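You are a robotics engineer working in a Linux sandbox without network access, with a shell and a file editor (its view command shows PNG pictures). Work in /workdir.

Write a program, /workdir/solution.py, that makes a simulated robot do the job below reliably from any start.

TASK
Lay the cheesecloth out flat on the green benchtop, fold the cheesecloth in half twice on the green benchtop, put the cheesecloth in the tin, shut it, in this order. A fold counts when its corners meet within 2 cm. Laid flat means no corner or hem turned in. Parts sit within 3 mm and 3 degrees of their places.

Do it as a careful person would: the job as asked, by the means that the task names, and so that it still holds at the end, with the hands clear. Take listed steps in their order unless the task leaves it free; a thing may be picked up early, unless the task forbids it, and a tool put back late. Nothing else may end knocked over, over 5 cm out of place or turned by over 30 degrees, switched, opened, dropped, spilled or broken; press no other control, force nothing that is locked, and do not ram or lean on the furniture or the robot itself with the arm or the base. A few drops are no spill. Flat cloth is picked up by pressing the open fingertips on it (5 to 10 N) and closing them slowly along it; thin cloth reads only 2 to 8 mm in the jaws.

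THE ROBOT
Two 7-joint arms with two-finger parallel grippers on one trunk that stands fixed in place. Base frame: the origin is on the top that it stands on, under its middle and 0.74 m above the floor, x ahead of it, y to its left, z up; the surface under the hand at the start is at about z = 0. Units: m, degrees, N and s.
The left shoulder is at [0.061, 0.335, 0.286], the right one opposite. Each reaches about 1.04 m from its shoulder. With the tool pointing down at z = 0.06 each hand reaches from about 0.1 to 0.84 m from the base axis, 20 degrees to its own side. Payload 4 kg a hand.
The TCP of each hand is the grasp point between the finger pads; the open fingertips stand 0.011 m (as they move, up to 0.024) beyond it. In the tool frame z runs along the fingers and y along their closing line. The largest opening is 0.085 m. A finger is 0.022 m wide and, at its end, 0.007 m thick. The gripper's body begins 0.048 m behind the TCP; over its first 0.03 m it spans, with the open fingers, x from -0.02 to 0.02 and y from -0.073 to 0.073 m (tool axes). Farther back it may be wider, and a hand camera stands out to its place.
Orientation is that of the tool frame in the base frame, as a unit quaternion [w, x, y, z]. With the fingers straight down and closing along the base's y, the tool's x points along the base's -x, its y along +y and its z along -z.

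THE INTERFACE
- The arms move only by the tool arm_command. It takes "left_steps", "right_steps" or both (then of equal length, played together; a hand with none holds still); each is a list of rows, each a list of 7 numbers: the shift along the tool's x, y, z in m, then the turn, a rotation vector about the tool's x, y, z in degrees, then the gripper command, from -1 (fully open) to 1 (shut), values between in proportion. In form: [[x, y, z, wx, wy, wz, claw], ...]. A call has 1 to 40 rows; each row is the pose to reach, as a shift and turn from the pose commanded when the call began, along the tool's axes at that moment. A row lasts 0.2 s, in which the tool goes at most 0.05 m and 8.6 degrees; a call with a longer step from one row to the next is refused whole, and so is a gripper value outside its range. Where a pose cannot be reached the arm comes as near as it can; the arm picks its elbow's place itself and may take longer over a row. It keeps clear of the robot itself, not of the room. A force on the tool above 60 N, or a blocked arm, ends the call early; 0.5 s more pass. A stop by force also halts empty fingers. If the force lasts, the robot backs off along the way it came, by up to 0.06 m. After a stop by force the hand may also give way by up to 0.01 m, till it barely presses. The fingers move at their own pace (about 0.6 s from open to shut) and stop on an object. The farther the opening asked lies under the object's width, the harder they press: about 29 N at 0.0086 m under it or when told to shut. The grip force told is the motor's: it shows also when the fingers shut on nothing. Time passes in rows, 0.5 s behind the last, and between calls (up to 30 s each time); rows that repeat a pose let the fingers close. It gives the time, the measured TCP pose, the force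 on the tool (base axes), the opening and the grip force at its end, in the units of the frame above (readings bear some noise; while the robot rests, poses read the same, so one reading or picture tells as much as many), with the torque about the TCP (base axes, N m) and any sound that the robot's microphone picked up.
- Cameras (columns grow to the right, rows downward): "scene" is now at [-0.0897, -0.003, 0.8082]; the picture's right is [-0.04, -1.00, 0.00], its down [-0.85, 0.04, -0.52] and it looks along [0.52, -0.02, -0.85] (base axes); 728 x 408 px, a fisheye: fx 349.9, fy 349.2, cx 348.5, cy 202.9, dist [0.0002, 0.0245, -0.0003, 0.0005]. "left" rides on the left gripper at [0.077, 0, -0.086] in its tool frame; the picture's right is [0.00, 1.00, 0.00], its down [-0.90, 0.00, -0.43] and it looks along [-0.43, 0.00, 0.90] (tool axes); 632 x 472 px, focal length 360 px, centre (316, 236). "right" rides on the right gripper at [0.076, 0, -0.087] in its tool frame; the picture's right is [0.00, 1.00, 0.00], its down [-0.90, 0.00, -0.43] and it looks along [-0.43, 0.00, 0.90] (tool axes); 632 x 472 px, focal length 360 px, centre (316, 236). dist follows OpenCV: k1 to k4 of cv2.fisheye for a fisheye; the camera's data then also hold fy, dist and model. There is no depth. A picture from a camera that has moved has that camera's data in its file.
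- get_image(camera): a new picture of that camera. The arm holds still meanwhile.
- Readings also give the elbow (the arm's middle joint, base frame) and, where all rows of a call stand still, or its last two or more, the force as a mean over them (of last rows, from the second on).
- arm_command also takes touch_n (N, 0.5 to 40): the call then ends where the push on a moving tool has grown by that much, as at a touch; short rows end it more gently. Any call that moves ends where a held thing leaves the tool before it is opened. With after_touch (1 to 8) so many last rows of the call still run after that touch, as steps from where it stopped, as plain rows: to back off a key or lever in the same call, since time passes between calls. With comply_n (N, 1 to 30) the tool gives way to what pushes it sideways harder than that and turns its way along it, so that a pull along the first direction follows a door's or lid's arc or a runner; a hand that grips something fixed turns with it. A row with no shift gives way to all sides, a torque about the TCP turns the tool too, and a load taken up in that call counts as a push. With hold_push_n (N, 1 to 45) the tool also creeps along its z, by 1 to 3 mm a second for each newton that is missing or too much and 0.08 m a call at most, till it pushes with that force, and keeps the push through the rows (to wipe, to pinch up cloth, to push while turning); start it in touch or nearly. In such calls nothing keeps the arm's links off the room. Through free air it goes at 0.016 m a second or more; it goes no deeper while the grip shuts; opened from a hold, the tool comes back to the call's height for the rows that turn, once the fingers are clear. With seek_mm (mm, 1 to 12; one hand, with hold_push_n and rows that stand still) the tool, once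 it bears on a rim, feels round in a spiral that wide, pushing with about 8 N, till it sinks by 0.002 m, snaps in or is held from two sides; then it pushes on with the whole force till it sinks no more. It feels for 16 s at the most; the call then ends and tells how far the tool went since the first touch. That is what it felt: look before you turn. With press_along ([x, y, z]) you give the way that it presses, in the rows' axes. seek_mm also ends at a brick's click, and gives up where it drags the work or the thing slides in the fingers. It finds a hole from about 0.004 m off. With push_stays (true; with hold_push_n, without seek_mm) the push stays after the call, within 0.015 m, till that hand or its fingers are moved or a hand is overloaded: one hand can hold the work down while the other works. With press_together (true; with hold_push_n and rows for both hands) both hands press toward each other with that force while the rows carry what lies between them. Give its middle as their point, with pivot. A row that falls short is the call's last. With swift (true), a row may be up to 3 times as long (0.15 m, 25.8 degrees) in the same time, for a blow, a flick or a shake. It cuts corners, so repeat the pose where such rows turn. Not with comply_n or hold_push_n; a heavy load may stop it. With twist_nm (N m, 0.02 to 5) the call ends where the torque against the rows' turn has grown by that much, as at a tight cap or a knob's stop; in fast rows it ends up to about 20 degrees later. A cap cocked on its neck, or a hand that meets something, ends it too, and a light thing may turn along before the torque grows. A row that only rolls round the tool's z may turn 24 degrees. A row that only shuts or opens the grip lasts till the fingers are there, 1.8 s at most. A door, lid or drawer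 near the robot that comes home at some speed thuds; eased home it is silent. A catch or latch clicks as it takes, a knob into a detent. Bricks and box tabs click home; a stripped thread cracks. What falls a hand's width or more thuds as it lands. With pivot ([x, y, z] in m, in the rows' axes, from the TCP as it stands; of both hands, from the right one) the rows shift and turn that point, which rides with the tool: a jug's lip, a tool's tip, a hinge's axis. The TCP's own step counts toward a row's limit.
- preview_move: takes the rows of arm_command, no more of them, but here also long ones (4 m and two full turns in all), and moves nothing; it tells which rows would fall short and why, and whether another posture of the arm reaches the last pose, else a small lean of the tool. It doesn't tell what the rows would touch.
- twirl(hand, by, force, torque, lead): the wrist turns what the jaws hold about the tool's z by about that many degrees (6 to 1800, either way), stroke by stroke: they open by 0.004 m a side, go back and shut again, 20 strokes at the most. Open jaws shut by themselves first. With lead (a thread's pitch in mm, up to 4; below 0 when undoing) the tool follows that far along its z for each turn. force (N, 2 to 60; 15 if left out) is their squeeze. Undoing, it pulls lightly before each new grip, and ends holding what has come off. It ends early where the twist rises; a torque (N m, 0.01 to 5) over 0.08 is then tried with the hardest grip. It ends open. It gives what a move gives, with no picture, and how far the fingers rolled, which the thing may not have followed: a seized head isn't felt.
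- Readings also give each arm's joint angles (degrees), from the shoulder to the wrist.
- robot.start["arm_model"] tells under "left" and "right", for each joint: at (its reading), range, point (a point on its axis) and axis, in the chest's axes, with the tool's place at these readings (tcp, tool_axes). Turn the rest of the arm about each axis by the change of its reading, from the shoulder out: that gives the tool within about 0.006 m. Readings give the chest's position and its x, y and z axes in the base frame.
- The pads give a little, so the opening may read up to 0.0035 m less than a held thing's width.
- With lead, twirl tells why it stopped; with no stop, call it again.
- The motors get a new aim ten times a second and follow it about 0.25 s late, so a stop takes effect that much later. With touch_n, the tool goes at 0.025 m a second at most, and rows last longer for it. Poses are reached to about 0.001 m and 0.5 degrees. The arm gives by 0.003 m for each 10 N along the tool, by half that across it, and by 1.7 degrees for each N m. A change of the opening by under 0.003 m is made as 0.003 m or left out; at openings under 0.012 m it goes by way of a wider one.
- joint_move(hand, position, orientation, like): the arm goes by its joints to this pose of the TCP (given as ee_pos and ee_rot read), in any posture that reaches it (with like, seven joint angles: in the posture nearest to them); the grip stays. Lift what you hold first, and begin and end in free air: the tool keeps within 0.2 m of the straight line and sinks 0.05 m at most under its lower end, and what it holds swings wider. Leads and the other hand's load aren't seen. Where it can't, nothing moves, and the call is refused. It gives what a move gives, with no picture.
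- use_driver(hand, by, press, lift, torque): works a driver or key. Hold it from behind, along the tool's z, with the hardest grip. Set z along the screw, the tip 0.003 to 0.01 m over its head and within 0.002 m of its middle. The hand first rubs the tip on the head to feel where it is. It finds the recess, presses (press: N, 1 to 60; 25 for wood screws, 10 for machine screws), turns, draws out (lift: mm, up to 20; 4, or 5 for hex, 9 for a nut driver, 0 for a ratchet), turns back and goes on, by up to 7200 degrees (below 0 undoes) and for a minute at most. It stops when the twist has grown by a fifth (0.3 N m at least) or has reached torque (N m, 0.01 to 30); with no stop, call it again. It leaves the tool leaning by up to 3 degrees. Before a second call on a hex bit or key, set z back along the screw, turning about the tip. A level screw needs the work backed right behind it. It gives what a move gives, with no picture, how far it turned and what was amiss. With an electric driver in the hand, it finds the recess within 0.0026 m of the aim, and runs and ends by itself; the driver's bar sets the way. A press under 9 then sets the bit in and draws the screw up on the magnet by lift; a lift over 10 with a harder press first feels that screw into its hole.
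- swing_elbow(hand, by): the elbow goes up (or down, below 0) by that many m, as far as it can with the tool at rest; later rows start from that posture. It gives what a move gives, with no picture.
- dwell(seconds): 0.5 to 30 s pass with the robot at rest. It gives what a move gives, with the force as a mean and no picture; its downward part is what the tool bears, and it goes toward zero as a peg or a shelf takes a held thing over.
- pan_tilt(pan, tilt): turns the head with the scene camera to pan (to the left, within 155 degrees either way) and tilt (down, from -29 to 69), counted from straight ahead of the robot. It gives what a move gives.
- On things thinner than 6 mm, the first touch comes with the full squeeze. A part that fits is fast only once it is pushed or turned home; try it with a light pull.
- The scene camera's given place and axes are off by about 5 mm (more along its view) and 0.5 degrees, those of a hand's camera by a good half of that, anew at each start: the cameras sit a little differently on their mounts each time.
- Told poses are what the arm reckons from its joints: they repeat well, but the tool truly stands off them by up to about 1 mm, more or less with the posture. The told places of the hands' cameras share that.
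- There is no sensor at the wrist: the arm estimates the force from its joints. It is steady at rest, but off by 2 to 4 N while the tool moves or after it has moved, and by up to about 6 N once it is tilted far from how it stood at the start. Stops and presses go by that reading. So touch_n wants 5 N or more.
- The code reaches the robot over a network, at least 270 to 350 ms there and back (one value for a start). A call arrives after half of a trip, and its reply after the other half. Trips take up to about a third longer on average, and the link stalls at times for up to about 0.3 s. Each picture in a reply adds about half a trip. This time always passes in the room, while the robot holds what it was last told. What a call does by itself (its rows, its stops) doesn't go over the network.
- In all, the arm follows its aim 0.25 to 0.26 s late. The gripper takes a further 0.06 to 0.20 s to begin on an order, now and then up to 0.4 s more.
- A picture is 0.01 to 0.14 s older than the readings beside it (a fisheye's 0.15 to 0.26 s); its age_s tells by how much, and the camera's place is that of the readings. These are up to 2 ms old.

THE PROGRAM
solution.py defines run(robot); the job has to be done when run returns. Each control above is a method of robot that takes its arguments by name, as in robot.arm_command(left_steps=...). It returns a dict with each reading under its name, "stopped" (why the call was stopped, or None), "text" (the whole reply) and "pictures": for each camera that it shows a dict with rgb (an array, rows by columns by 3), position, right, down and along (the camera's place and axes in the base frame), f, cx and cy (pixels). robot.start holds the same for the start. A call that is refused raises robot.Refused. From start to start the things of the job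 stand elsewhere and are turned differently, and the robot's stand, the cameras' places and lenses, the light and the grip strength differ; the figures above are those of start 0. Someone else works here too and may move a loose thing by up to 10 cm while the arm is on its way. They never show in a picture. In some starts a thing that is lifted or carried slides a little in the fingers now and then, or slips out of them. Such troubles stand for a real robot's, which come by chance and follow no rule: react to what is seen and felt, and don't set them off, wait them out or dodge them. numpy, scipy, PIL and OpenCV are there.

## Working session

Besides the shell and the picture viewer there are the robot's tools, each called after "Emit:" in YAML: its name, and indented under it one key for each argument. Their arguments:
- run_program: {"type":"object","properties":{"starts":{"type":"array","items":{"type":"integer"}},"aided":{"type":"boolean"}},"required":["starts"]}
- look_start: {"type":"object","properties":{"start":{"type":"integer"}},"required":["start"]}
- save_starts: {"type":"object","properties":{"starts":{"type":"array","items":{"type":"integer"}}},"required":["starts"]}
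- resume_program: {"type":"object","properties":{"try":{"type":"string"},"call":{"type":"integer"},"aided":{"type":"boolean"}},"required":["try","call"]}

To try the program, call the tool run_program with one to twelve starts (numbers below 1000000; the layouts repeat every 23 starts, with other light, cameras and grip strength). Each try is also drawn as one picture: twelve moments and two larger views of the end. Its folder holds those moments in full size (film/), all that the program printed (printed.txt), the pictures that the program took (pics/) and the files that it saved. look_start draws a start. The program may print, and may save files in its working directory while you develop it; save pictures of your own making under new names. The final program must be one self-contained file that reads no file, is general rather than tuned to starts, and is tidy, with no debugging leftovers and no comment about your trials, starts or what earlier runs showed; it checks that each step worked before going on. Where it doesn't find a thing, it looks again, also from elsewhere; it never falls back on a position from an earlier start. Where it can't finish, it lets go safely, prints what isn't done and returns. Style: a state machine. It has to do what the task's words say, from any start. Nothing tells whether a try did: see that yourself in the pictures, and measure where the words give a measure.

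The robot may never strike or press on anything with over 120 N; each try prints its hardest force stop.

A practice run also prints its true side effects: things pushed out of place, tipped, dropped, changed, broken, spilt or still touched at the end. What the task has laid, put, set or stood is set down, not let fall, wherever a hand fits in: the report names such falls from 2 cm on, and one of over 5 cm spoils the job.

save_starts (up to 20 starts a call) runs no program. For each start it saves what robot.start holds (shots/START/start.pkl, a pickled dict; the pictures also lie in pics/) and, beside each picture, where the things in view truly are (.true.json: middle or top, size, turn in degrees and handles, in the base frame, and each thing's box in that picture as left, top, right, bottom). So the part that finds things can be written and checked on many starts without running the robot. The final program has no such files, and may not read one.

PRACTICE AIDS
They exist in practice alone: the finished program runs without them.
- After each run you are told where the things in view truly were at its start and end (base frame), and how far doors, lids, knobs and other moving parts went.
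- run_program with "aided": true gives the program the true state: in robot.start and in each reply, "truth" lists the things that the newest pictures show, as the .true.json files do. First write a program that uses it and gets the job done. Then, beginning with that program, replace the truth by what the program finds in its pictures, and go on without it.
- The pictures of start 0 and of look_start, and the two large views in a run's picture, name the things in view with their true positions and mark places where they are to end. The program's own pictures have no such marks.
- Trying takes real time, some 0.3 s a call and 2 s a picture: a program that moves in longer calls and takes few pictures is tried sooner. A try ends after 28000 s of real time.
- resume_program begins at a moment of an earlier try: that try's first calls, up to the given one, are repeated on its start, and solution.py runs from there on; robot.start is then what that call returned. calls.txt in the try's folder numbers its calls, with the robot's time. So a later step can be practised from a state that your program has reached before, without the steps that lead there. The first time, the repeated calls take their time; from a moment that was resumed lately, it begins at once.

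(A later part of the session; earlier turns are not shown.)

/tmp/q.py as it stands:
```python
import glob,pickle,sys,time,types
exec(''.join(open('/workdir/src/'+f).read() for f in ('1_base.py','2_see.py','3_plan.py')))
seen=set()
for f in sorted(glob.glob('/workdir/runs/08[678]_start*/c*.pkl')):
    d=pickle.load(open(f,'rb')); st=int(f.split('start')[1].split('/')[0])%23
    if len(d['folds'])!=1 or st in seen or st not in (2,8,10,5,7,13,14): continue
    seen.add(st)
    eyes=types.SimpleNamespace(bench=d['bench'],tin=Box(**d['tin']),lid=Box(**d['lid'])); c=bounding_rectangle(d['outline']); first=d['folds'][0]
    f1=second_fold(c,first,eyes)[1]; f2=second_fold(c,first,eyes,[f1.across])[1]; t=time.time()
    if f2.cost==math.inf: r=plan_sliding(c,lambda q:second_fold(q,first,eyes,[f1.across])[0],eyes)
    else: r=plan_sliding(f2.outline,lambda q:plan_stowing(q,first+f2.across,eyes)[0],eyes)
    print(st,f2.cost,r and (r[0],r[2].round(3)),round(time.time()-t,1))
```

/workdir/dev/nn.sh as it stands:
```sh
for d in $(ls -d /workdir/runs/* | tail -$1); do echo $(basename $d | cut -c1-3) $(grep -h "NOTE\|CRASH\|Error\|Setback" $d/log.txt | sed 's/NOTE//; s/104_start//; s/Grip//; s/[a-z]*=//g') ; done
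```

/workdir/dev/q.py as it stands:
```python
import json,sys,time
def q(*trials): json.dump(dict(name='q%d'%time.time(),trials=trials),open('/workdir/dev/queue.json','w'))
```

```bash
cd /workdir; bash dev/nn.sh 4; cat src/3_plan.py
```

```text
118 384 {'n': 'P1', 'look': 1} pinched op11.2 [3, 2, -10] z17 K20/15 mid op11.2 [6, 15, 7] z33 K34/15 held op11.2 [-2, -3, -22] z23 K31/25 released op29.9 [-1, -2, -21] z23 K30/24 tail -101 top 25
119 384 {'n': 'P0'} pinched op11.2 [2, 2, -10] z17 K20/14 mid op11.2 [3, 6, -3] z18 K19/12 held op11.2 [-3, -4, -22] z23 K30/24 released op29.9 [-3, -4, -22] z23 K30/24 tail -101 top 27
120 384 {'n': 'P1b'} pinched op11.2 [3, 3, -9] z17 K20/14 mid op11.2 [3, 6, -2] z19 K20/12 held op11.2 [-4, -6, -24] z22 K31/26 released op29.9 [-4, -4, -23] z22 K31/26 tail -101 top 25
121 384 {'n': 'P1c'} pinched op11.2 [2, 2, -10] z17 K20/14 mid op11.2 [16, 27, 20] z44 K39/27 held op11.2 [-5, -5, -23] z24 K31/25 released op29.9 [-4, -5, -23] z24 K31/25 tail -102 top 25


# ---------------------------------------------------------------- planning

BITE, SIDE_MARGIN = 0.031, 0.015
HEM_DROP, DIAGONAL_DROP = CLOTH - BITE, 0.26
NARROWEST_HOLD, WIDEST_HOLD = 0.22, 0.43
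LID_ROOM = 0.035
SLIDING_GAP = 0.06
# How far before the tin's middle the packet is to be in line with the tin
ENTRY = 0.15
# The feet of the trunk and of the arms, and the space behind them
POSTS = [square(np.zeros(2), 0.0, 0.1), *(square(SHOULDER[hand][:2], 0.0, 0.1) for hand in HANDS),
         square(np.array([-0.38, 0.0]), 0.0, 0.76)]


@dataclass
class Grip:
    """How the fingers gather cloth.

    At a hem the inner finger lands on the cloth by the bite, and the outer one beside it by the margin.
    The tilt lowers the outer finger, which ploughs all layers against the inner one, and the hand
    rocks further that way as the fingers near each other, in so many rows. The push keeps the lower
    layers from sliding away under the inner finger. Without a margin both fingers land on the cloth.
    """
    bite: float
    margin: float
    tilt: float
    rock: float
    push: float
    rows: int = 4


TOP_LAYER = Grip(0.037, 0.0, 0.0, 0.0, 5)
HEM = Grip(BITE, 0.006, 3.0, 0.0, 14)
DOUBLE_HEM = Grip(0.035, 0.009, 3.4, 5.6, 24, 8)
CREASE = Grip(0.048, 0.008, 3.3, 7.0, 27, 8)
STROKE = Grip(0.062, 0.006, -1.5, 0.0, 8)


def tip_height(gap, tilt):
    """The height of a tilted hand whose lower finger stands on the benchtop."""
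    return (max(gap, 0.006) / 2 + FINGER) * math.sin(math.radians(tilt)) - 0.8 * retreat(gap)


@dataclass
class Pinch:
    """An open hand on the cloth, and the anchor, where its fingers meet when they are shut."""
    pose: Pose
    anchor: np.ndarray
    inward: float
    cost: float
    grip: Grip

    def closing(self, start, share):
        """The pose at that share of the closing, from the pose in which the hand has come to bear."""
        gap, rock = self.pose.gap * (1 - share), self.grip.rock * min(1.0, share / 0.7) ** 1.5
        rise = tip_height(gap, self.grip.tilt + rock) - tip_height(self.pose.gap, self.grip.tilt) if self.grip.rock else 0.0
        return start.shifted((self.anchor - self.pose.xy) * share, gap=gap, z=start.z + rise,
                             lean=start.lean - rock * direction(self.inward))

    def untilted(self):
        return np.add(self.pose.lean, self.grip.tilt * direction(self.inward))


def pinches_at(hand, anchor, inward, grip, ease=True):
    """The ways in which a hand can pinch at the anchor, closing along the inward heading."""
    way, gap = direction(inward), grip.bite + grip.margin
    centre = anchor - way * gap / 2 if grip.margin else anchor
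    poses = [Pose(centre, 0.0, yaw, gap, -grip.tilt * way) for yaw in yaw_choices(hand, centre, inward + 90, 180)]
    options = [eased(hand, pose) if ease else (0.0, pose) for pose in poses]
    return [Pinch(pose, anchor, inward, cost, grip) for cost, pose in options]


def strokes_at(hand, edge, outward, reach):
    """The ways to iron up to an edge: a pinch in reverse, whose inner finger pins the cloth."""
    return pinches_at(hand, edge - reach * direction(outward), outward + 180, replace(STROKE, bite=reach))


def footprint(pose, beyond, half_width):
    """The rectangle round the fingertips that reaches so far beyond the gap."""
    across = direction(pose.yaw)
    return np.array([pose.xy + a * half_width * across + b * (pose.gap / 2 + beyond) * leftward(across)
                     for a, b in ((1, 1), (-1, 1), (-1, -1), (1, -1))])


def clear_of_boxes(pose, eyes):
    """Whether fingers on the benchtop, and their links above, keep clear of the tin and the lid."""
    return (clearance(footprint(pose, 0.028, 0.02 + length(pose.lean) * 0.0008), eyes.tin.outline()) > 0
            and clearance(footprint(pose, 0.015, 0.016), eyes.lid.outline()) > 0)


def within_tin(pose, eyes):
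    """Whether fingers on the tin's floor keep clear of its walls."""
    return depth_inside(eyes.tin.outline(), footprint(pose, 0.02, 0.018 + length(pose.lean) * 0.0008)).min() > 0


def fingers_fit(pinch, eyes):
    return depth_inside(eyes.bench, footprint(pinch.pose, 0.002, 0.003)).min() > 0 and clear_of_boxes(pinch.pose, eyes)


def leaned_apart(pinches):
    """The pinches with the wrists leaned away from each other as far as they need, and the cost of it all."""
    options = []
    for angle in (0, 8, 16, 24):
        poses = {}
        for hand, pinch in pinches.items():
            way = direction(pinch.pose.yaw)
            away = pinch.anchor - np.mean([other.anchor for other in pinches.values()], axis=0)
            poses[hand] = pinch.pose.but(lean=np.add(pinch.pose.lean, way * angle * np.sign(way @ away)))
        tight = crowding(*(arm_balls(*entry) for entry in poses.items()))
        costs = [tight] + [strain(hand, pose) + length(pose.lean) * 0.015 for hand, pose in poses.items()]
        options.append((costs, {hand: replace(pinches[hand], pose=pose) for hand, pose in poses.items()}))
        if tight == 0:
            break
    return min(options, key=lambda option: total(option[0]))


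def touchdown(drop, run):
    return ((run, drop + 0.05), (run - 0.005, drop + 0.016), (max(run - 0.125, drop - 0.04), drop - 0.034),
            (0.5 * drop, 0.44 * drop), (0.19 * drop, 0.125 * drop), (0.06 * drop, 0.012), (0.0, 0.006))


@dataclass
class Workplace:
    """Where the flat cloth is to lie, the way it is laid, and the run-up that the arms allow."""
    centre: np.ndarray
    yaw: float
    run_up: float

    def point(self, ahead, left):
        return self.centre + ahead * direction(self.yaw) + left * direction(self.yaw + 90)

    def outline(self):
        return square(self.centre, self.yaw, CLOTH)

    def stages(self, drop=HEM_DROP):
        """Laying cloth that hangs by that drop: how far the hands are from their goal, and how high.

        The free hem touches down on a shallow slope, so that it trails and is not tucked under.
        """
        return touchdown(drop, min(self.run_up, drop + 0.15))

    def holding(self, hand, span, yaw, stage):
        """The cost and the pose of a hand at a stage of the laying, that span from the other hand.

        Where the last joint cannot give that yaw, the hand comes as near to it as it can.
        """
        back, z = stage
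        xy = self.point(CLOTH / 2 - BITE - back, SIDE[hand] * span / 2)
        return eased(hand, Pose(xy, z, nearest_yaw(hand, xy, yaw, 140), 0.0), z < 0.1)

    def reach_costs(self):
        """What it costs the arms to hang the cloth up here and to pinch its near and its far corners."""
        costs = []
        for back, z in (self.stages()[0], (CLOTH - 2 * BITE, 0.0), (0.0, 0.0)):
            spots = {hand: self.point(CLOTH / 2 - BITE - back, SIDE[hand] * (CLOTH / 2 - SIDE_MARGIN)) for hand in HANDS}
            options = {hand: easiest(hand, Pose(spots[hand], z, self.yaw + 90, 0.0), 180, z < 0.1) for hand in HANDS}
            costs += [cost for cost, _ in options.values()] + [crowding(*(arm_balls(hand, options[hand][1]) for hand in HANDS))]
        return costs


def workplaces(eyes):
    """Places for the flat cloth, by the room round them and the ease of reach. The lid may have to make way."""
    roomy = []
    for x, y, yaw in itertools.product(np.arange(0.28, 0.56, 0.015), np.arange(-0.18, 0.19, 0.02), range(-45, 46, 15)):
        place = Workplace(np.array([x, y]), float(yaw), 0.0)
        outline = place.outline()
        edge = ramp(depth_inside(eyes.bench, outline).min(), 0.045, 0.012)
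        near_tin = ramp(clearance(outline, eyes.tin.outline()), 0.08, 0.025) if edge < 1 else 1
        if near_tin < 1:
            near_lid = ramp(clearance(outline, eyes.lid.outline()), 0.06, LID_ROOM)
            near_posts = max(ramp(length(place.point(-0.16, SIDE[hand] * 0.16) - SHOULDER[hand][:2]), 0.27, 0.1)
                             for hand in HANDS)
            room = edge ** 2 + near_tin ** 2 + 0.3 * min(near_lid, 1) + 0.02 * near_lid + abs(yaw) / 70 + 8 * y ** 2
            roomy.append((room + near_posts ** 2, room, place))
    rated = []
    for _, room, place in sorted(roomy, key=lambda entry: entry[0])[:60]:
        for run_up in (0.43, 0.40, 0.37, 0.34):
            option = replace(place, run_up=run_up)
            costs = np.array(option.reach_costs())
            rated.append((room + (costs ** 2).sum() + 10 * ramp(costs.max(), 0.9, 1.9) + 5 * (0.43 - run_up), option))
            if costs[:3].max() < 0.3:
                break
    return [place for _, place in sorted(rated, key=lambda entry: entry[0])]


def tip_pinches(hand, tip, sense, top_only, eyes):
    """The ways to pinch a tip. A square one is pinched across the hem that follows (sense 1) or precedes it.

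    Where the fingers have no room beside the tip, they go onto the cloth, as far in as it takes.
    """
    turn = sense * max(0.0, 45 - max(0.0, abs(tip.opening - 90) - 10))
    ways = [] if top_only else [(HEM, 0.035 + 0.015 * ramp(tip.opening, 70, 40), 0.42)]
    for grip, depth, slant in ways + [(TOP_LAYER, 0.05, 0.42), (TOP_LAYER, 0.055, 0.0), (TOP_LAYER, 0.08, 0.0)]:
        pinches = pinches_at(hand, tip.xy + depth * direction(tip.inward + slant * turn), tip.inward + turn, grip)
        pinches = [pinch for pinch in pinches if fingers_fit(pinch, eyes)]
        if pinches:
            return pinches
    return []


def hem_doubt(cloth, tips, start, end):
    """How unlikely it is that two tips, the end anticlockwise from the start, are the ends of one hem."""
    arc = (end.arc - start.arc) % cloth.girth
    passed = [tip.merit for tip in tips if 0 < (tip.arc - start.arc) % cloth.girth < arc]
    usual = min(CLOTH, cloth.girth / 4)
    return (2 - start.merit - end.merit + 0.6 * max(passed + [0.0]) + ramp(arc, usual + 0.04, usual + 0.22)
            + ramp(arc / usual, 0.8, 0.25) + ramp(length(end.xy - start.xy), CLOTH + 0.015, CLOTH + 0.07))


def best_hem_grip(cloth, place, eyes, bias, top_only):
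    """The two-handed grip on the tips that most likely end one hem: the pinches and the yaws to lay it with.

    bias(start, end) adds to the doubt about two tips, and top_only(tip) tells how to pinch one.
    Laying the cloth turned over leaves the pinched pleats on top, where they can be ironed.
    """
    tips = cloth.tips()[:8]
    light = [top_only(tip) for tip in tips]
    unturned = 0.15 + ramp(cloth.area / CLOTH ** 2, 0.6, 0.95)

    @lru_cache(maxsize=None)
    def reachable(hand, k, sense):
        return tip_pinches(hand, tips[k], sense, light[k], eyes)

    best = math.inf, None
    for doubt, first, second in sorted((hem_doubt(cloth, tips, tips[a], tips[b]) + bias(tips[a], tips[b]), a, b)
                                       for a, b in itertools.permutations(range(len(tips)), 2)):
        if doubt > best[0]:
            break
        for turned_over in (True, False):
            left, right = ((first, 1), (second, -1)) if turned_over else ((second, -1), (first, 1))
            for pair in itertools.product(reachable("left", *left), reachable("right", *right)):
                cost, grip = hem_grip(dict(zip(HANDS, pair)), place, turned_over)
                cost += sum(8 * (length(pinch.anchor - tips[k].xy) - 0.035)
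                            for pinch, (k, _) in zip(pair, (left, right)) if not light[k])
                best = min(best, (doubt + cost + (0 if turned_over else unturned), grip), key=lambda option: option[0])
    return best[1]


def hem_grip(pinches, place, turned_over):
    """The cost of lifting and laying the cloth with these pinches, and the grip."""
    apart = pinches["left"].anchor - pinches["right"].anchor
    swing = abs(wrap(heading(apart) - place.yaw - 90))
    if swing > 115 or max(pinch.cost for pinch in pinches.values()) > 1:
        return math.inf, None
    costs, pinches = leaned_apart(pinches)
    inward, span = place.yaw + (0 if turned_over else 180), max(length(apart), NARROWEST_HOLD)
    yaws, hang = {}, {}
    for hand, pinch in pinches.items():
        wanted = pinch.pose.yaw + wrap(inward - pinch.inward)
        yaws[hand] = nearest_yaw(hand, place.point(0.0, SIDE[hand] * span / 2), wanted, 135)
        (high, hang[hand]), (low, _) = (place.holding(hand, span, yaws[hand], place.stages()[k]) for k in (0, -1))
        costs += [high, low, abs(wanted - yaws[hand]) / 60]
    costs.append(max(crowding(*(arm_balls(hand, between(pinches[hand].pose, hang[hand], share)) for hand in HANDS))
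                     for share in (0.25, 0.5, 0.75, 1)))
    return 0.4 * total(costs) + (swing / 180) ** 2, (pinches, yaws)


@dataclass
class Style:
    """How a hem is folded over.

    The hands take it at these shares of its length and carry it on an arc of that height. They come to rest
    short of the opposite hem and aside toward the loose edge, slide on while they open, and sweep on from there.
    """
    shares: tuple
    grip: Grip
    height: float
    rest: float
    short: float
    aside: float
    slide: float
    sweep: float


FIRST = Style((0.06, 0.94), replace(HEM, bite=0.026), 0.165, 0.010, 0.016, 0.0, 0.0175, 0.0)
SECOND = Style((0.47,), DOUBLE_HEM, 0.1, 0.011, 0.034, 0.004, 0.0, 0.038)


@dataclass
class Fold:
    """A way to fold: the pinches, the poses at the top of the arc and at its end, and where the cloth will then lie."""
    cost: float
    pinches: dict
    tops: dict
    goals: dict
    across: np.ndarray
    outline: np.ndarray


def plan_fold(corners, side, eyes, style, loose=(0.0, 0.0)):
    """The cheapest way to carry that side of the cloth over to the opposite one. Shares count from the loose end."""
    lifted, targets = corners[[side, (side + 1) % 4]], corners[[(side + 3) % 4, (side + 2) % 4]]
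    across = unit(targets.mean(axis=0) - lifted.mean(axis=0))
    best = Fold(math.inf, {}, {}, {}, across, np.vstack([(lifted + targets) / 2, targets[::-1]]))
    shares = np.array(style.shares) if (lifted[0] - lifted[1]) @ loose >= 0 else 1 - np.array(style.shares)
    anchors, goals = (ends[0] + np.outer(shares, ends[1] - ends[0]) + by
                      for ends, by in ((lifted, style.grip.bite * across), (targets, style.aside * np.array(loose) - style.short * across)))
    for hands in itertools.permutations(HANDS, len(shares)):
        for choice in itertools.product(*(pinches_at(hand, anchor, heading(across), style.grip, ease=False)
                                          for hand, anchor in zip(hands, anchors))):
            pinches, cost, stations = dict(zip(hands, choice)), 0.0, []
            arrivals = {hand: Pose(goal, style.rest, pinches[hand].pose.yaw, 0.0) for hand, goal in zip(hands, goals)}
            tops = {hand: pose.but(xy=(pose.xy + pinches[hand].anchor) / 2, z=style.height) for hand, pose in arrivals.items()}
            for poses, stiffness in (({hand: pinches[hand].pose for hand in hands}, 0.035), (arrivals, 0.015), (tops, 0.015)):
                if cost < best.cost:
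                    more, poses = eased_together(poses, stiffness)
                    cost += more
                    stations.append(poses)
            if cost < best.cost:
                pinches = {hand: replace(pinch, pose=stations[0][hand]) for hand, pinch in pinches.items()}
                swept = [pose.shifted((style.slide + style.sweep) * across, gap=0.035) for pose in stations[1].values()]
                if all(fingers_fit(pinch, eyes) for pinch in pinches.values()) and all(clear_of_boxes(pose, eyes) for pose in swept):
                    best = replace(best, cost=cost, pinches=pinches, goals=stations[1], tops=stations[2])
    return best


def second_fold(corners, first, eyes):
    """The best way to fold the strip that a fold in that direction has left, and its cost with that of stowing.

    A fold away from the tin leaves its crease toward the tin.
    """
    to_tin = unit(eyes.tin.centre - corners.mean(axis=0))
    folds = [plan_fold(corners, side, eyes, SECOND, first) for side, (a, b) in enumerate(sides(corners))
             if length(b - a) < 0.75 * CLOTH]
    costs = [fold.cost + 0.1 * fold.across @ to_tin + min(plan_stowing(fold.outline, fold.across, eyes).cost, 0.3)
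             for fold in folds]
    return min(costs), folds[np.argmin(costs)]


def first_fold(corners, laid, eyes):
    """The best way to fold the flat cloth.

    The hem that it was laid by, in that direction, is curled up and makes the neatest fold.
    """
    def cost(fold):
        return fold.cost + 1.5 * fold.across @ laid + min(second_fold(fold.outline, fold.across, eyes)[0], 3)

    return min((plan_fold(corners, side, eyes, FIRST) for side in range(4)), key=cost)


def room_round(outline, eyes):
    """How far cloth with this outline lies from the benchtop's edge and from all that stands on it."""
    return min(depth_inside(eyes.bench, outline).min(),
               *(clearance(outline, other) for other in (eyes.tin.outline(), eyes.lid.outline(), *POSTS)))


def free_slide(corners, by, turn, eyes):
    """Short steps (shift, turn) that bring the cloth to its goal clear of all things; None if there is no such way."""
    least, goal = min(0.008, room_round(corners, eyes) - 0.001), np.array([*by, turn])
    for halt in (goal / 2, goal * (1, 1, 0), goal * (0, 0, 1)):
        steps = [np.zeros(3)]
        for end in (halt, goal):
            rest = end - steps[-1]
            steps += list(np.linspace(steps[-1], end, 1 + math.ceil(max(length(rest[:2]) / 0.007, abs(rest[2]) / 6)))[1:])
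        if all(room_round(moved(corners, step[:2], step[2]), eyes) > least for step in steps[::-2]):
            return steps
    return None


def plan_sliding(corners, moves, cost_there, eyes):
    """The best of these moves (shift, turn) for the folded cloth: a hand and its poses on the cloth's middle; or None."""
    middle, best = corners.mean(axis=0), (math.inf, None)
    for by, turn in sorted(moves, key=lambda move: length(move[0])):
        cost = length(by) + abs(turn) / 1000
        steps = free_slide(corners, by, turn, eyes) if cost < best[0] else None
        cost += cost_there(moved(corners, by, turn), turn) if steps else math.inf
        for hand in HANDS if cost < best[0] else ():
            for yaw in yaw_choices(hand, middle, heading(corners[2] - corners[0]), 90):
                poses = [Pose(middle + step[:2], 0.009 - retreat(SLIDING_GAP), yaw + step[2], SLIDING_GAP) for step in steps]
                effort = total([max(strain(hand, pose) for pose in poses[:1] + poses[::-4])])
                best = min(best, (cost + effort, (hand, poses)), key=lambda option: option[0])
    return best[1]


def shifts():
    return [(far * direction(angle), 0.0) for far in (0.03, 0.06, 0.1, 0.15) for angle in range(0, 360, 45)]


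def moves_to_tin(corners, across, tin):
    """The moves that bring the packet in front of a side of the tin, with its last crease ahead."""
    inward, moves = crease_of(corners, across)[1], []
    for way, slant, run_up in itertools.product(tin.ways_in(), (0, -8, 8, -16, 16, -24, 24), (0.05, 0.09, 0.13)):
        back = heading(-way) + slant
        middle = tin.centre - ENTRY * way + (run_up + CLOTH / 4) * direction(back)
        moves.append((middle - corners.mean(axis=0), wrap(back - heading(inward))))
    return moves


def crease_of(corners, across):
    """The middle of the crease that a fold in that direction has made, and the way from there into the cloth."""
    a, b = max(sides(corners), key=lambda side: leftward(side[1] - side[0]) @ across)
    return (a + b) / 2, leftward(unit(b - a))


@dataclass
class Stowing:
    """A way to draw the packet into the tin: the hand, its pinch, its poses from there on, and their direction."""
    cost: float = math.inf
    hand: str = None
    pinch: Pinch = None
    path: list = None
    way: np.ndarray = None


def plan_stowing(corners, across, eyes):
    """The cheapest way to take the packet by its last crease and draw it straight over the rim into the tin."""
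    tin, best = eyes.tin, Stowing()
    crease, inward = crease_of(corners, across)
    way = min(tin.ways_in(), key=lambda way: way @ inward)
    turn, ahead = wrap(heading(-way) - heading(inward)), tin.centre - ENTRY * way - crease
    lane = hull(corners, square(tin.centre - TIN / 2 * way, tin.yaw, CLOTH / 2))
    askew = [abs(turn) / 30, abs(ahead @ leftward(inward)) / (0.03 + 0.25 * length(ahead)), ramp(ahead @ way, 0.04, 0.015)]
    if max(askew) > 1 or any(clearance(lane, other) < 0 for other in (eyes.lid.outline(), *POSTS)):
        return best
    end = CLOTH / 4 - CREASE.bite + 0.01
    stages = ((-0.17, 0.07), (-0.11, 0.07), (-0.06, 0.03), (-0.02, 0.02), (end - 0.01, 0.019), (end, 0.014))
    for hand in HANDS:
        for pinch in pinches_at(hand, crease + CREASE.bite * inward, heading(inward), CREASE):
            if pinch.cost < 1 and fingers_fit(pinch, eyes):
                costs, path = zip(*(eased(hand, Pose(tin.centre + far * way, z, pinch.pose.yaw + turn, 0.0)) for far, z in stages))
                option = Stowing(total([pinch.cost, max(costs), *askew]), hand, pinch, path, way)
                best = min(best, option, key=lambda option: option.cost)
    return best


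def knob_pose(lid, yaw, lean):
    """The open hand round the knob of a lid, leaning toward its yaw."""
    knob = lid.centre - 0.02 * np.array(lid.slope)
    return Pose(knob - direction(yaw) * 0.019 * math.sin(math.radians(lean)),
                lid.z + 0.005 + abs(lean) * 0.0002 + 0.03 * length(lid.slope), yaw, 0.075, direction(yaw) * lean)


def lid_grip(hand, lid, goal):
    """The cheapest grip that takes the lid to the goal: its cost, its first pose and its last."""
    options = []
    turn = wrap(goal.yaw - lid.yaw, 90)
    for lean in (0, 10, -10, 20, -20):
        for yaw in yaw_choices(hand, lid.centre, lid.yaw, 22.5):
            start, end = knob_pose(lid, yaw, lean), knob_pose(goal, yaw + turn, lean)
            cost = max(strain(hand, start), strain(hand, end)) + abs(lean) * 0.025 + 2 * abs(direction(yaw) @ lid.slope)
            options.append((cost + abs(yaw - easiest_yaw(hand, lid.centre)) / 2000, start, end))
        if min(option[0] for option in options) < 0.25:
            break
    return min(options, key=lambda option: option[0])


def lid_way(hand, lid, start, end):
    """The poses between two grips on the lid, each with the lid's outline: an arc that gives way to the posts."""
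    way = []
    for share in np.linspace(0, 1, 11):
        pose = between(start, end, share, SHOULDER[hand][:2])
        outline = square(pose.xy, lid.yaw + pose.yaw - start.yaw, LID)
        by = next(by for by in np.arange(0, 0.5, 0.01)
                  if share in (0, 1) or all(clearance(outline + (by, 0), post) > 0.01 for post in POSTS))
        way.append((pose.shifted((by, 0)), outline + (by, 0)))
    return way


def lid_move(eyes, keep_clear, to_hand=None):
    """A hand and a near, free spot for the lid, which to_hand must reach if it is given. None if there is none."""
    def reach(hand, lid):
        return easiest(hand, knob_pose(lid, 0.0, 0), 60)[0]

    along, across = eyes.bench[1] - eyes.bench[0], eyes.bench[3] - eyes.bench[0]
    spots = []
    for a, b in itertools.product(*(np.arange(LID / 2 - 0.015, length(way) - LID / 2 + 0.02, 0.015)
                                    for way in (along, across))):
        spot = Box(eyes.bench[0] + a * unit(along) + b * unit(across), heading(along), LID, LID_PLATE)
        cramp = max(ramp(depth_inside(eyes.bench, spot.outline()).min(), 0.02, -0.025),
                    *(ramp(clearance(spot.outline(), other), 0.05, 0.01)
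                      for other in (eyes.tin.outline(), *POSTS, *keep_clear)))
        remote = ramp(length(spot.centre - SHOULDER[to_hand][:2]), 0.56, 0.8) if to_hand else 0.0
        spots += [(cramp ** 2 + remote + length(spot.centre - eyes.lid.centre), spot)] if cramp < 1 else []
    taking, options = {hand: reach(hand, eyes.lid) for hand in HANDS}, []
    for (cost, spot), hand in itertools.product(sorted(spots, key=lambda entry: entry[0]), HANDS):
        if taking[hand] < 1 and all(cost < option[0] for option in options):
            effort = total([taking[hand], reach(hand, spot), reach(to_hand or hand, spot)])
            options += [(cost + 2 * effort, hand, spot)] if effort < math.inf else []
    return min(options, key=lambda option: option[0])[1:] if options else None
```

```bash
cd /workdir; python3 - <<'E'
exec(open('dev/q.py').read())
q(("104_start384",103,[(-0.17,0.07,-20),(-0.11,0.085,-45),(-0.06,0.075,-45),(-0.01,0.06,-45),(0.02,0.04,-30),(0.04,0.019,-5),(0.05,0.014,0)],{'n':'L45','look':1}),
  ("104_start384",103,[(-0.17,0.08,-25),(-0.11,0.11,-65),(-0.06,0.10,-65),(-0.01,0.085,-65),(0.02,0.055,-45),(0.04,0.022,-10),(0.05,0.014,0)],{'n':'L65'}))
E
grep -n "def eased" -A32 src/1_base.py; grep -n "def strain" -A40 src/1_base.py
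```

```text
272:def eased(hand, pose, level_fingers=True):
273-    """The pose, leaned as far as helps the arm, and its cost. Level fingers keep equal height."""
274-    best = strain(hand, pose), pose
275-    way = direction(pose.yaw) if level_fingers else unit(pose.xy - SHOULDER[hand][:2])
276-    for angle in (5, -5, 10, -10, 15, -15, 20, -20):
277-        if best[0] <= abs(angle) * 0.015:
278-            break
279-        leaned = pose.but(lean=np.add(pose.lean, way * angle))
280-        cost = strain(hand, leaned) + abs(angle) * 0.015
281-        if cost < best[0]:
282-            best = cost, leaned
283-    return best
284-
285-
286:def eased_together(poses, stiffness):
287-    """The poses of one hand or both, leaned with level fingers as far as helps the arms, and the cost of it all.
288-
289-    The stiffness is the cost of a degree of lean.
290-    """
291-    choices = []
292-    for hand, pose in poses.items():
293-        leaned = [(angle, pose.but(lean=np.add(pose.lean, direction(pose.yaw) * angle))) for angle in range(-24, 25, 6)]
294-        rated = [(strain(hand, each) + abs(angle) * stiffness, each) for angle, each in leaned]
295-        choices.append([(cost, arm_balls(hand, each), each) for cost, each in rated if cost < 1])
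296-    options = []
297-    for choice in itertools.product(*choices):
298-        costs, balls, leaned = zip(*choice)
299-        options.append((total([*costs, *(crowding(*pair) for pair in itertools.combinations(balls, 2))]), dict(zip(poses, leaned))))
300-    return min(options, key=lambda option: option[0], default=(math.inf, poses))
301-
302-
303-def easiest(hand, pose, period, level_fingers=True):
304-    """The eased pose with the best of the yaws that equal this one up to the period, and its cost."""
305-    return min((eased(hand, pose.but(yaw=yaw), level_fingers) for yaw in yaw_choices(hand, pose.xy, pose.yaw, period)),
306-               key=lambda option: option[0])
307-
308-
309-def viewpoint(hand, target, height, yaw=0.0, period=30.0):
310-    """The easiest pose from which the hand's camera looks straight down on the target, and its cost.
311-
312-    Another height, or a yaw that does not equal this one up to the period, costs extra.
313-    """
314-    yaws = [(0.0, choice) for choice in yaw_choices(hand, target, yaw, period)]
315-    yaws += [(0.6, choice) for choice in yaw_choices(hand, target, yaw, 30.0)]
316-    options = []
317-    for (extra, choice), higher in itertools.product(yaws, (0.0, -0.05, -0.1) if height > 0.3 else (0.0, 0.04)):
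318-        pose = Pose(np.zeros(2), 0.0, choice, WIDE, direction(choice) * CAMERA_LEAN)
248:def strain(hand, pose):
249-    """How hard a pose is for the arm: 0 is easy, and over 1 is out of reach."""
250-    wrist = pose.wrist()
251-    reach = wrist - SHOULDER[hand]
252-    bend = angle_between(wrist - elbow_of(hand, wrist), pose.tip() - wrist)
253-    roll = abs(pose.yaw - easiest_yaw(hand, wrist[:2]))
254-    return max(ramp(length(reach), 0.275, 0.25), ramp(length(reach), 0.68, 0.725), ramp(length(reach[:2]), 0.22, 0.12),
255-               ramp(bend, 104, 115), ramp(roll, 135, 166), ramp(ball_gap(pose.balls(), POST_BALLS), 0.055, 0.02))
256-
257-
258-def arm_balls(hand, pose):
259-    return np.vstack([pose.balls(), limb_balls(SHOULDER[hand], elbow_of(hand, pose.wrist()), pose.wrist())])
260-
261-
262-def crowding(first, second):
263-    """How near the balls of two arms come to each other: 0 is well apart, and over 1 too near."""
264-    return ramp(ball_gap(first, second), 0.08, 0.035)
265-
266-
267-def total(costs):
268-    """The cost of several demands together; without end where one of them cannot be met."""
269-    return sum(cost ** 2 for cost in costs) if max(costs) < 1 else math.inf
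270-
271-
272-def eased(hand, pose, level_fingers=True):
273-    """The pose, leaned as far as helps the arm, and its cost. Level fingers keep equal height."""
274-    best = strain(hand, pose), pose
275-    way = direction(pose.yaw) if level_fingers else unit(pose.xy - SHOULDER[hand][:2])
276-    for angle in (5, -5, 10, -10, 15, -15, 20, -20):
277-        if best[0] <= abs(angle) * 0.015:
278-            break
279-        leaned = pose.but(lean=np.add(pose.lean, way * angle))
280-        cost = strain(hand, leaned) + abs(angle) * 0.015
281-        if cost < best[0]:
282-            best = cost, leaned
283-    return best
284-
285-
286-def eased_together(poses, stiffness):
287-    """The poses of one hand or both, leaned with level fingers as far as helps the arms, and the cost of it all.
288-
```

Emit:
resume_program:
  try: "104_start384"
  call: 103
  aided: true

```text
start 384: the program ran to its end; ended at 285 s after 10 calls; force stops 0; side effects: none; picture: runs/122_start384/film.png
truly, at the start (base frame, m): cheesecloth middle [0.419, -0.075, 0.018], its own corners [[0.356, -0.158, 0.001], [0.34, -0.028, 0.001], [0.341, -0.03, 0.013], [0.549, -0.152, 0.001]], 28% lying open; green benchtop top [0.28, -0.05, 0.0], turned -90.0 degrees; cloth tin top [0.439, 0.36, 0.004], turned -14.0 degrees; tin middle [0.439, 0.36, 0.023], turned -14.0 degrees; blue tin lid middle [0.453, -0.452, 0.022], turned -162.0 degrees
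truly, at the end (base frame, m): cheesecloth middle [0.435, 0.349, 0.009], its own corners [[0.333, 0.285, 0.009], [0.334, 0.285, 0.019], [0.33, 0.303, 0.022], [0.335, 0.284, 0.005]], 26% lying open; green benchtop top [0.28, -0.05, 0.0], turned -90.0 degrees; cloth tin top [0.439, 0.36, 0.004], turned -14.0 degrees; tin middle [0.439, 0.36, 0.023], turned -14.0 degrees; blue tin lid middle [0.453, -0.452, 0.022], turned -162.0 degrees
```

Emit:
resume_program:
  try: "104_start384"
  call: 103
  aided: true

```text
start 384: the program ran to its end; ended at 285 s after 9 calls; force stops 0; side effects: none; picture: runs/123_start384/film.png
truly, at the start (base frame, m): cheesecloth middle [0.419, -0.075, 0.018], its own corners [[0.356, -0.158, 0.001], [0.34, -0.028, 0.001], [0.341, -0.03, 0.013], [0.549, -0.152, 0.001]], 28% lying open; green benchtop top [0.28, -0.05, 0.0], turned -90.0 degrees; cloth tin top [0.439, 0.36, 0.004], turned -14.0 degrees; tin middle [0.439, 0.36, 0.023], turned -14.0 degrees; blue tin lid middle [0.453, -0.452, 0.022], turned -162.0 degrees
truly, at the end (base frame, m): cheesecloth middle [0.436, 0.35, 0.008], its own corners [[0.335, 0.283, 0.009], [0.337, 0.283, 0.019], [0.332, 0.302, 0.022], [0.337, 0.285, 0.005]], 26% lying open; green benchtop top [0.28, -0.05, 0.0], turned -90.0 degrees; cloth tin top [0.439, 0.36, 0.004], turned -14.0 degrees; tin middle [0.439, 0.36, 0.023], turned -14.0 degrees; blue tin lid middle [0.453, -0.452, 0.022], turned -162.0 degrees
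```

```bash
cd /workdir; bash dev/nn.sh 2; tail -20 runs/123_start384/log.txt | cut -c1-220
```

```text
122 384 {'n': 'L45', 'look': 1} pinched op11.2 [3, 3, -9] z17 K20/14 mid op11.2 [3, 4, -3] z14 K15/8 held op11.2 [0, 0, -18] z23 K27/20 released op29.9 [0, 0, -17] z22 K25/19 tail -99 top 26
123 384 {'n': 'L65'} pinched op11.2 [3, 3, -9] z17 K20/14 mid op11.2 [3, 7, 0] z18 K19/11 held op11.2 [1, 1, -16] z22 K25/20 released op29.9 [2, 1, -15] z22 K24/19 tail -100 top 24
  NOTE 104_start384 {'n': 'L65'}
    #1 get_image {'camera': 'left'}
  PINCH [('left', [0.357, 0.043], -104, -194, [1.0, 3.0], 0.0, False)]
    #2 t=265.7 rows=3   ('l', [0.364, 0.071, 0.05], [0.0, 0.0, 0.0], 0.0563, [35, 35, -3])
    #3 t=267.5 rows=1 {'touch_n': 14}  ('l', [0.364, 0.072, 0.024], [2.0, 0.0, -2.0], 0.0563, [35, 38, -3])
    #4 t=269.2 rows=5 {'hold_push_n': 27}  ('l', [0.364, 0.071, 0.02], [-2.0, 6.0, 28.0], 0.0612, [36, 39, -3])
    #5 t=272.3 rows=9 {'hold_push_n': 27}  ('l', [0.362, 0.051, 0.026], [3.0, 11.0, 23.0], 0.0117, [28, 39, -12])
    #6 t=273.7 rows=3   ('l', [0.357, 0.043, 0.034], [2.0, 0.0, -2.0], 0.0112, [44, 38, 0])
  OPENING 11.2
  NOTE pinched op11.2 [3, 3, -9] z17 K20/14
    #7 t=278.7 rows=21   ('l', [0.418, 0.281, 0.11], [-1.0, 2.0, -0.0], 0.0112, [69, 56, 31])
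  NOTE mid op11.2 [3, 7, 0] z18 K19/11
    #8 t=282.7 rows=16   ('l', [0.451, 0.409, 0.039], [1.0, 2.0, 0.0], 0.0112, [-21, 37, -14])
  NOTE held op11.2 [1, 1, -16] z22 K25/20
  HELD {"own_corners": [[0.335, 0.284, 0.009], [0.337, 0.283, 0.019], [0.332, 0.303, 0.022], [0.337, 0.285, 0.005]], "lies_open": 0.25, "top_z": 0.033}
    #9 t=285.3 rows=7   ('l', [0.454, 0.42, 0.094], [0.0, 0.0, 0.0], 0.0299, [-25, 31, -17])
  RELEASED {"own_corners": [[0.335, 0.283, 0.009], [0.337, 0.283, 0.019], [0.332, 0.302, 0.022], [0.337, 0.285, 0.005]], "lies_open": 0.26, "top_z": 0.024}
  NOTE released op29.9 [2, 1, -15] z22 K24/19
  NOTE tail -100 top 24
END t=285.3 real=66 {"own_corners": [[0.335, 0.283, 0.009], [0.337, 0.283, 0.019], [0.332, 0.302, 0.022], [0.337, 0.285, 0.005]], "lies_open": 0.26, "top_z": 0.024} {'name': 'blue tin lid', 'centre': [0.453, -0.452, 0.02
```

```bash
cd /workdir; python3 dev/st.py 117 2>&1 | cut -c1-200 | head -60; sed -n 1,247p src/1_base.py
```

```text
391 left lean [1.0, 3.0] ops ['0.0595', '0.0104', '0.0096', '0.0099', '0.0099', '0.0301']
   before    (   0   0  1) (   1   4  1) ( -13  11 16) (  -2  14 18) K23/17
   PINCHED   (   0   0  1) (   3   2  1) ( -13   7 16) (  -1  12 19) K22/17
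   HELD      (   0   0  5) (   0  -1  7) ( -26   7 13) ( -13   7 16) K28/28
   RELEASED  (   0   0  5) (   0  -1  7) ( -25   7 13) ( -12   8 16) K27/27
391 left lean [1.0, 3.0] ops ['0.0109', '0.0109', '0.0109', '0.0296', '0.0595', '0.0595']
   before    (   0   0  1) (   0   6  5) (   5  12 18) (  -2   4 23) K22/14
   PINCHED   (   0   0  1) (   0   6  4) (   5  12 18) (  -1   4 23) K22/14
   HELD      (   0   0  5) ( -10   3 11) ( -10   7 20) ( -24   6 22) K30/25
   RELEASED  (   0   0  5) ( -10   3 11) ( -10   8 20) ( -24   6 22) K30/25
392 left lean [-1.0, 3.0] ops ['0.0596', '0.0036', '0.0036', '0.0036', '0.0036', '0.0304']
   before    (   0   0  1) (  -1   1  2) (  -3  10  7) ( -13   8 11) K19/16
   PINCHED   (   0   0  1) (   0   1  2) (  -9  11  7) ( -25   8 10) K28/26
   HELD      (   0   0  5) (  -2   0  7) ( -27  12  6) ( -42  10 11) K43/43
   RELEASED  (   0   0  5) (  -3   0  7) ( -27  13  6) ( -41  11 10) K43/43
393 left lean [0.0, 3.0] ops ['0.0596', '0.0087', '0.0076', '0.0076', '0.0076', '0.0304']
   before    (   0   0  1) (  -4 -14  2) ( -60 -69  6) (  -8 -18  6) K91/91
   PINCHED   (   0   0  1) (  -4 -11  2) ( -59 -70  5) (  -7 -15  5) K92/92
   HELD      (   0   0  8) (   1 -13  5) (  -5  -6 18) (  -1 -10  6) K16/13
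   RELEASED  (   0   0  8) (   1 -13  5) (  -6  -6 18) (  -1  -9  6) K16/13
394 left lean [3.0, 1.0] ops ['0.0595', '0.0125', '0.0113', '0.0113', '0.0113', '0.0305']
   before    (   0   0  1) (   4  -5  4) (   5   1 11) (  -3   1 16) K15/10
   PINCHED   (   0   0  1) (   4  -5  4) (   5   1 11) (  -3   1 16) K15/10
   HELD      (   0   0  5) ( -12  -2 10) ( -14   3 12) ( -29   8 17) K33/30
   RELEASED  (   0   0  5) ( -13  -2 10) ( -14   3 12) ( -31   7 16) K34/32
395 left lean [0.0, 3.0] ops ['0.0588', '0.0108', '0.01', '0.01', '0.01', '0.03']
   before    (   0   0  1) (  -2   4 10) (  -1   9 14) ( -10  -4 20) K22/16
   PINCHED   (   0   0  1) (  -1   4 10) (   0   8 14) ( -11  -3 20) K22/15
   HELD      (   0   0  5) (  -4   1 15) (  -2   4 18) ( -22  -5 23) K29/22
   RELEASED  (   0   0  5) (  -3   1 15) (  -2   4 18) ( -22  -5 23) K29/22
396 left lean [-1.0, 3.0] ops ['0.0612', '0.0128', '0.012', '0.012', '0.012', '0.03']
   before    (   0   0  1) (  -1   5  2) (   7   6 18) ( -56 -11 39) K69/66
   PINCHED   (   0   0  1) (  -1   5  2) (   7   6 18) ( -59 -13 39) K72/69
   HELD      (   0   0  5) (  -3   5  8) (  -6   2 16) ( -24   7 16) K28/25
   RELEASED  (   0   0  5) (  -3   5  8) (  -6   2 16) ( -24   7 16) K28/25
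398 left lean [0.0, 3.0] ops ['0.0588', '0.0104', '0.0092', '0.0092', '0.0092', '0.0304']
   before    (   0   0  4) (  -5   5  9) (  -5   7 17) (  -9   4 18) K17/10
   PINCHED   (   0   0  3) (  -4   6  8) (  -4   7 16) (  -8   5 18) K18/10
   HELD      (   0   0 10) (   0   8 11) ( -16   9 16) ( -20   6 16) K22/21
   RELEASED  (   0   0 10) (   0   7 11) ( -16   9 17) ( -19   6 17) K21/20
399 left lean [2.0, 3.0] ops ['0.0596', '0.0112', '0.0036', '0.0036', '0.0036', '0.0296']
   before    (   0   0  1) (  -1  -5  3) (   0   5  6) (  -6   4 19) K19/11
   PINCHED   (   0   0  1) (   0  -6  3) (   0   4  7) ( -12   2 19) K21/15
   HELD      (   0   0  5) ( -12   0  7) ( -10  10 10) ( -18   9 23) K27/20
   RELEASED  (   0   0  5) ( -11   0  7) (  -9  10 10) ( -17   9 23) K27/20
409 left lean [-0.0, 3.0] ops ['0.0596', '0.012', '0.0108', '0.0108', '0.0108', '0.0296']
   before    (   0   0  1) (   1  -8  1) (  -1   2  9) (  -8   1 10) K16/14
   PINCHED   (   0   0  1) (   1  -8  1) (  -1   2  9) (  -9   1  9) K16/14
   HELD      (   0   0  5) (   0  -9  7) ( -13   5 11) ( -21   2 13) K25/24
   RELEASED  (   0   0  5) (  -1  -9  7) ( -13   5 11) ( -26   2 12) K28/27
411 left lean [-0.0, 3.0] ops ['0.06', '0.0121', '0.0112', '0.0112', '0.0112', '0.0304']
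   before    (   0   0  1) (   2   1  2) (  -5   5 13) (   2   4 13) K14/9
   PINCHED   (   0   0  1) (   2   0  2) ( -11   5 12) (   3   4 13) K18/15
   HELD      (   0   0  6) (   0   0  8) ( -27   2 17) ( -10   1 16) K29/27
   RELEASED  (   0   0  6) (   0   0  8) ( -26   2 17) ( -10   1 16) K28/26
413 left lean [-0.0, 3.0] ops ['0.0592', '0.0112', '0.0104', '0.0104', '0.0104', '0.0304']
   before    (   0   0  1) (   1   6  2) (   0  12  9) (  -5   8 11) K14/12
   PINCHED   (   0   0  1) (   1   6  2) (   0  11 10) (  -7   8 11) K15/11
   HELD      (   0   0  5) (  -1   2  9) (  -2   7 14) ( -20  10 11) K24/23
   RELEASED  (   0   0  5) (  -1   2  9) (  -2   7 14) ( -20  10 11) K24/23
"""Lay the cheesecloth flat, fold it in half twice, put it in the tin and shut the tin.

The job is a state machine (class Job). Every state looks, acts, looks again and names the
next state from what it saw. Lengths are in metres and angles in degrees, in the base frame.
"""
import itertools
import math
import re
from collections import Counter
from contextlib import suppress
from dataclasses import dataclass, replace
from functools import lru_cache

import cv2
import numpy as np
from scipy.optimize import least_squares
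from scipy.spatial.transform import Rotation

# The things
CLOTH = 0.35
TIN, TIN_RIM, TIN_FLOOR = 0.244, 0.045, 0.004
LID, LID_PLATE, LID_PLUG = 0.248, 0.011, 0.008
KNOB = 0.036
# The lengths that a side of the cloth may have: whole, and folded in half
FLAT, HALF = (0.338, 0.368), (0.16, 0.192)

# The robot
HANDS = ("left", "right")
SIDE = {"left": 1.0, "right": -1.0}
SHOULDER = {hand: np.array([0.06, 0.33 * SIDE[hand], 0.286]) for hand in HANDS}
UPPER_ARM, FOREARM, HAND_LENGTH = 0.421, 0.314, 0.333
FINGER, FINGERTIP = 0.007, 0.024
WIDE = 0.085
CAMERA_MOUNT = np.array([0.077, 0.0, -0.086])
CAMERA_LEAN = 12.5
FINGER_ROW = 0.595
# Balls that cover a hand (tool axes, from the fingertips) and the fixed posts: x, y, z, radius
HAND_BALLS = np.array([[0, 0.04, -0.08, 0.03], [0, -0.04, -0.08, 0.03], [0, 0, -0.14, 0.045],
                       [0.08, 0, -0.115, 0.03], [0, 0, -0.23, 0.05], [0, 0, -0.33, 0.055]])
POST_BALLS = np.array([[-0.11 * z, 0, z, 0.06] for z in np.arange(0, 0.7, 0.04)]
                      + [[*SHOULDER[hand][:2], z, 0.055] for hand in HANDS for z in np.arange(0, 0.33, 0.04)])


class Setback(Exception):
    """A step did not go as planned; the job looks again and carries on."""


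class Lost(Setback):
    """A thing is not where it was last seen."""


class Stuck(Exception):
    """The job cannot be finished."""


# ---------------------------------------------------------------- plane geometry

def length(v):
    return float(np.linalg.norm(v))


def unit(v):
    return np.asarray(v, float) / (length(v) + 1e-12)


def heading(v):
    return math.degrees(math.atan2(v[1], v[0]))


def direction(angle):
    return np.array([math.cos(math.radians(angle)), math.sin(math.radians(angle))])


def leftward(v):
    return np.array([-v[1], v[0]])


def wrap(angle, period=360.0):
    return (angle + period / 2) % period - period / 2


def ramp(value, good, bad):
    """0 at or beyond the good value, 1 at the bad one, and more past it."""
    return max(0.0, (value - good) / (bad - good))


def square(centre, yaw, size):
    return np.array([centre + direction(yaw + 45 + 90 * k) * size / math.sqrt(2) for k in range(4)])


def moved(polygon, by, turn):
    """The polygon turned about its middle and shifted."""
    middle, ahead = polygon.mean(axis=0), direction(turn)
    return middle + by + (polygon - middle) @ np.array([ahead, leftward(ahead)])


def hull(*polygons):
    return anticlockwise(cv2.convexHull(np.vstack(polygons).astype(np.float32))[:, 0])


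def sides(polygon):
    return zip(polygon, np.roll(polygon, -1, axis=0))


def depth_inside(polygon, points):
    """How far the points lie inside a convex anticlockwise polygon; below 0 outside it."""
    return np.min([(np.asarray(points) - a) @ leftward(unit(b - a)) for a, b in sides(polygon)], axis=0)


def clearance(first, second):
    """The gap between two convex anticlockwise polygons; below 0 where they overlap."""
    return max(-((other - a) @ leftward(unit(b - a))).max()
               for one, other in ((first, second), (second, first)) for a, b in sides(one))


def anticlockwise(polygon):
    polygon = np.asarray(polygon, float)
    return polygon if cv2.contourArea(polygon.astype(np.float32), True) > 0 else polygon[::-1]


def bounding_rectangle(points):
    return anticlockwise(cv2.boxPoints(cv2.minAreaRect((np.asarray(points) * 1000).astype(np.float32))) / 1000)


@dataclass
class Box:
    """The tin or the lid: a square, with the height and the slope of its top."""
    centre: np.ndarray
    yaw: float
    size: float
    z: float
    slope: tuple = (0.0, 0.0)

    def outline(self, margin=0.0):
        return square(self.centre, self.yaw, self.size + 2 * margin)

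    def tilt(self):
        return math.degrees(math.atan(length(self.slope)))

    def ways_in(self):
        return [direction(self.yaw + 90 * k) for k in range(4)]


# ---------------------------------------------------------------- poses and reach

@dataclass
class Pose:
    """Where the shut fingertips are, how the hand is turned, and how wide it is open.

    The fingers close across yaw and the camera looks toward it. The wrist leans toward
    the lean vector, by its length in degrees.
    """
    xy: np.ndarray
    z: float
    yaw: float
    gap: float
    lean: tuple = (0.0, 0.0)

    def but(self, **changes):
        return replace(self, **changes)

    def shifted(self, by, **changes):
        return replace(self, xy=self.xy + by, **changes)

    def axes(self):
        cos, sin = direction(self.yaw)
        tip_over = cv2.Rodrigues(np.radians([-self.lean[1], self.lean[0], 0.0]))[0]
        return tip_over @ np.array([[-cos, -sin, 0], [-sin, cos, 0], [0, 0, -1]])

    def tip(self):
        return np.array([*self.xy, self.z])

    def tcp(self):
        return self.tip() - FINGERTIP * self.axes()[:, 2]

    def wrist(self):
        return self.tip() - HAND_LENGTH * self.axes()[:, 2]

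    def balls(self):
        return np.column_stack([self.tip() + HAND_BALLS[:, :3] @ self.axes().T, HAND_BALLS[:, 3]])


def retreat(gap):
    """How far the fingertips draw back as they open."""
    return 0.013 * (gap / WIDE) ** 2.3


def between(start, end, share, pivot=None):
    """The pose at that share of the way: on a line, or on an arc round the pivot."""
    def mix(a, b):
        return np.asarray(a, float) * (1 - share) + np.asarray(b, float) * share
    xy = mix(start.xy, end.xy)
    if pivot is not None:
        a, b = start.xy - pivot, end.xy - pivot
        xy = pivot + mix(length(a), length(b)) * direction(mix(heading(a), heading(b)))
    return Pose(xy, float(mix(start.z, end.z)), float(mix(start.yaw, end.yaw)), end.gap, mix(start.lean, end.lean))


def easiest_yaw(hand, xy):
    """The yaw that puts the last joint in the middle of its range."""
    return heading(xy - SHOULDER[hand][:2]) - 180


def nearest_yaw(hand, xy, yaw, play):
    """The yaw nearest to this one that turns the last joint no farther than the play from its middle."""
    middle = easiest_yaw(hand, xy)
    return float(np.clip(yaw, middle - play, middle + play))


def yaw_choices(hand, xy, yaw, period):
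    """All yaws within the last joint's range that equal this one up to the period."""
    middle = easiest_yaw(hand, xy)
    first = middle - 170 + (yaw - middle + 170) % period
    return list(np.arange(first, middle + 170, period))


def elbow_of(hand, wrist):
    """Where the elbow is when it stands as high as it can."""
    reach = wrist - SHOULDER[hand]
    span, radius = length(reach), length(reach[:2])
    cos = (UPPER_ARM ** 2 + span ** 2 - FOREARM ** 2) / (2 * UPPER_ARM * span)
    pitch = math.atan2(reach[2], radius) + math.acos(max(-1.0, min(1.0, cos)))
    return SHOULDER[hand] + UPPER_ARM * np.array([*(unit(reach[:2]) * math.cos(pitch)), math.sin(pitch)])


def angle_between(first, second):
    return math.degrees(math.acos(np.clip(unit(first) @ unit(second), -1, 1)))


def plain_posture(hand, pose):
    """The joint angles for a pose with the elbow up and the arm in one upright plane."""
    wrist = pose.wrist()
    elbow, out = elbow_of(hand, wrist), unit(wrist[:2] - SHOULDER[hand][:2])
    upper = elbow - SHOULDER[hand]
    return [-SIDE[hand] * heading(out), heading((upper[2], upper[:2] @ out)), 0.0, angle_between(upper, wrist - elbow),
            0.0, angle_between(wrist - elbow, pose.tip() - wrist), SIDE[hand] * float(easiest_yaw(hand, wrist[:2]) - pose.yaw)]


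def limb_balls(*joints):
    return np.array([[*point, 0.05] for a, b in zip(joints, joints[1:]) for point in np.linspace(a, b, 10)])


def ball_gap(first, second):
    apart = np.linalg.norm(first[:, None, :3] - second[None, :, :3], axis=2)
    return float((apart - first[:, None, 3] - second[None, :, 3]).min())
```

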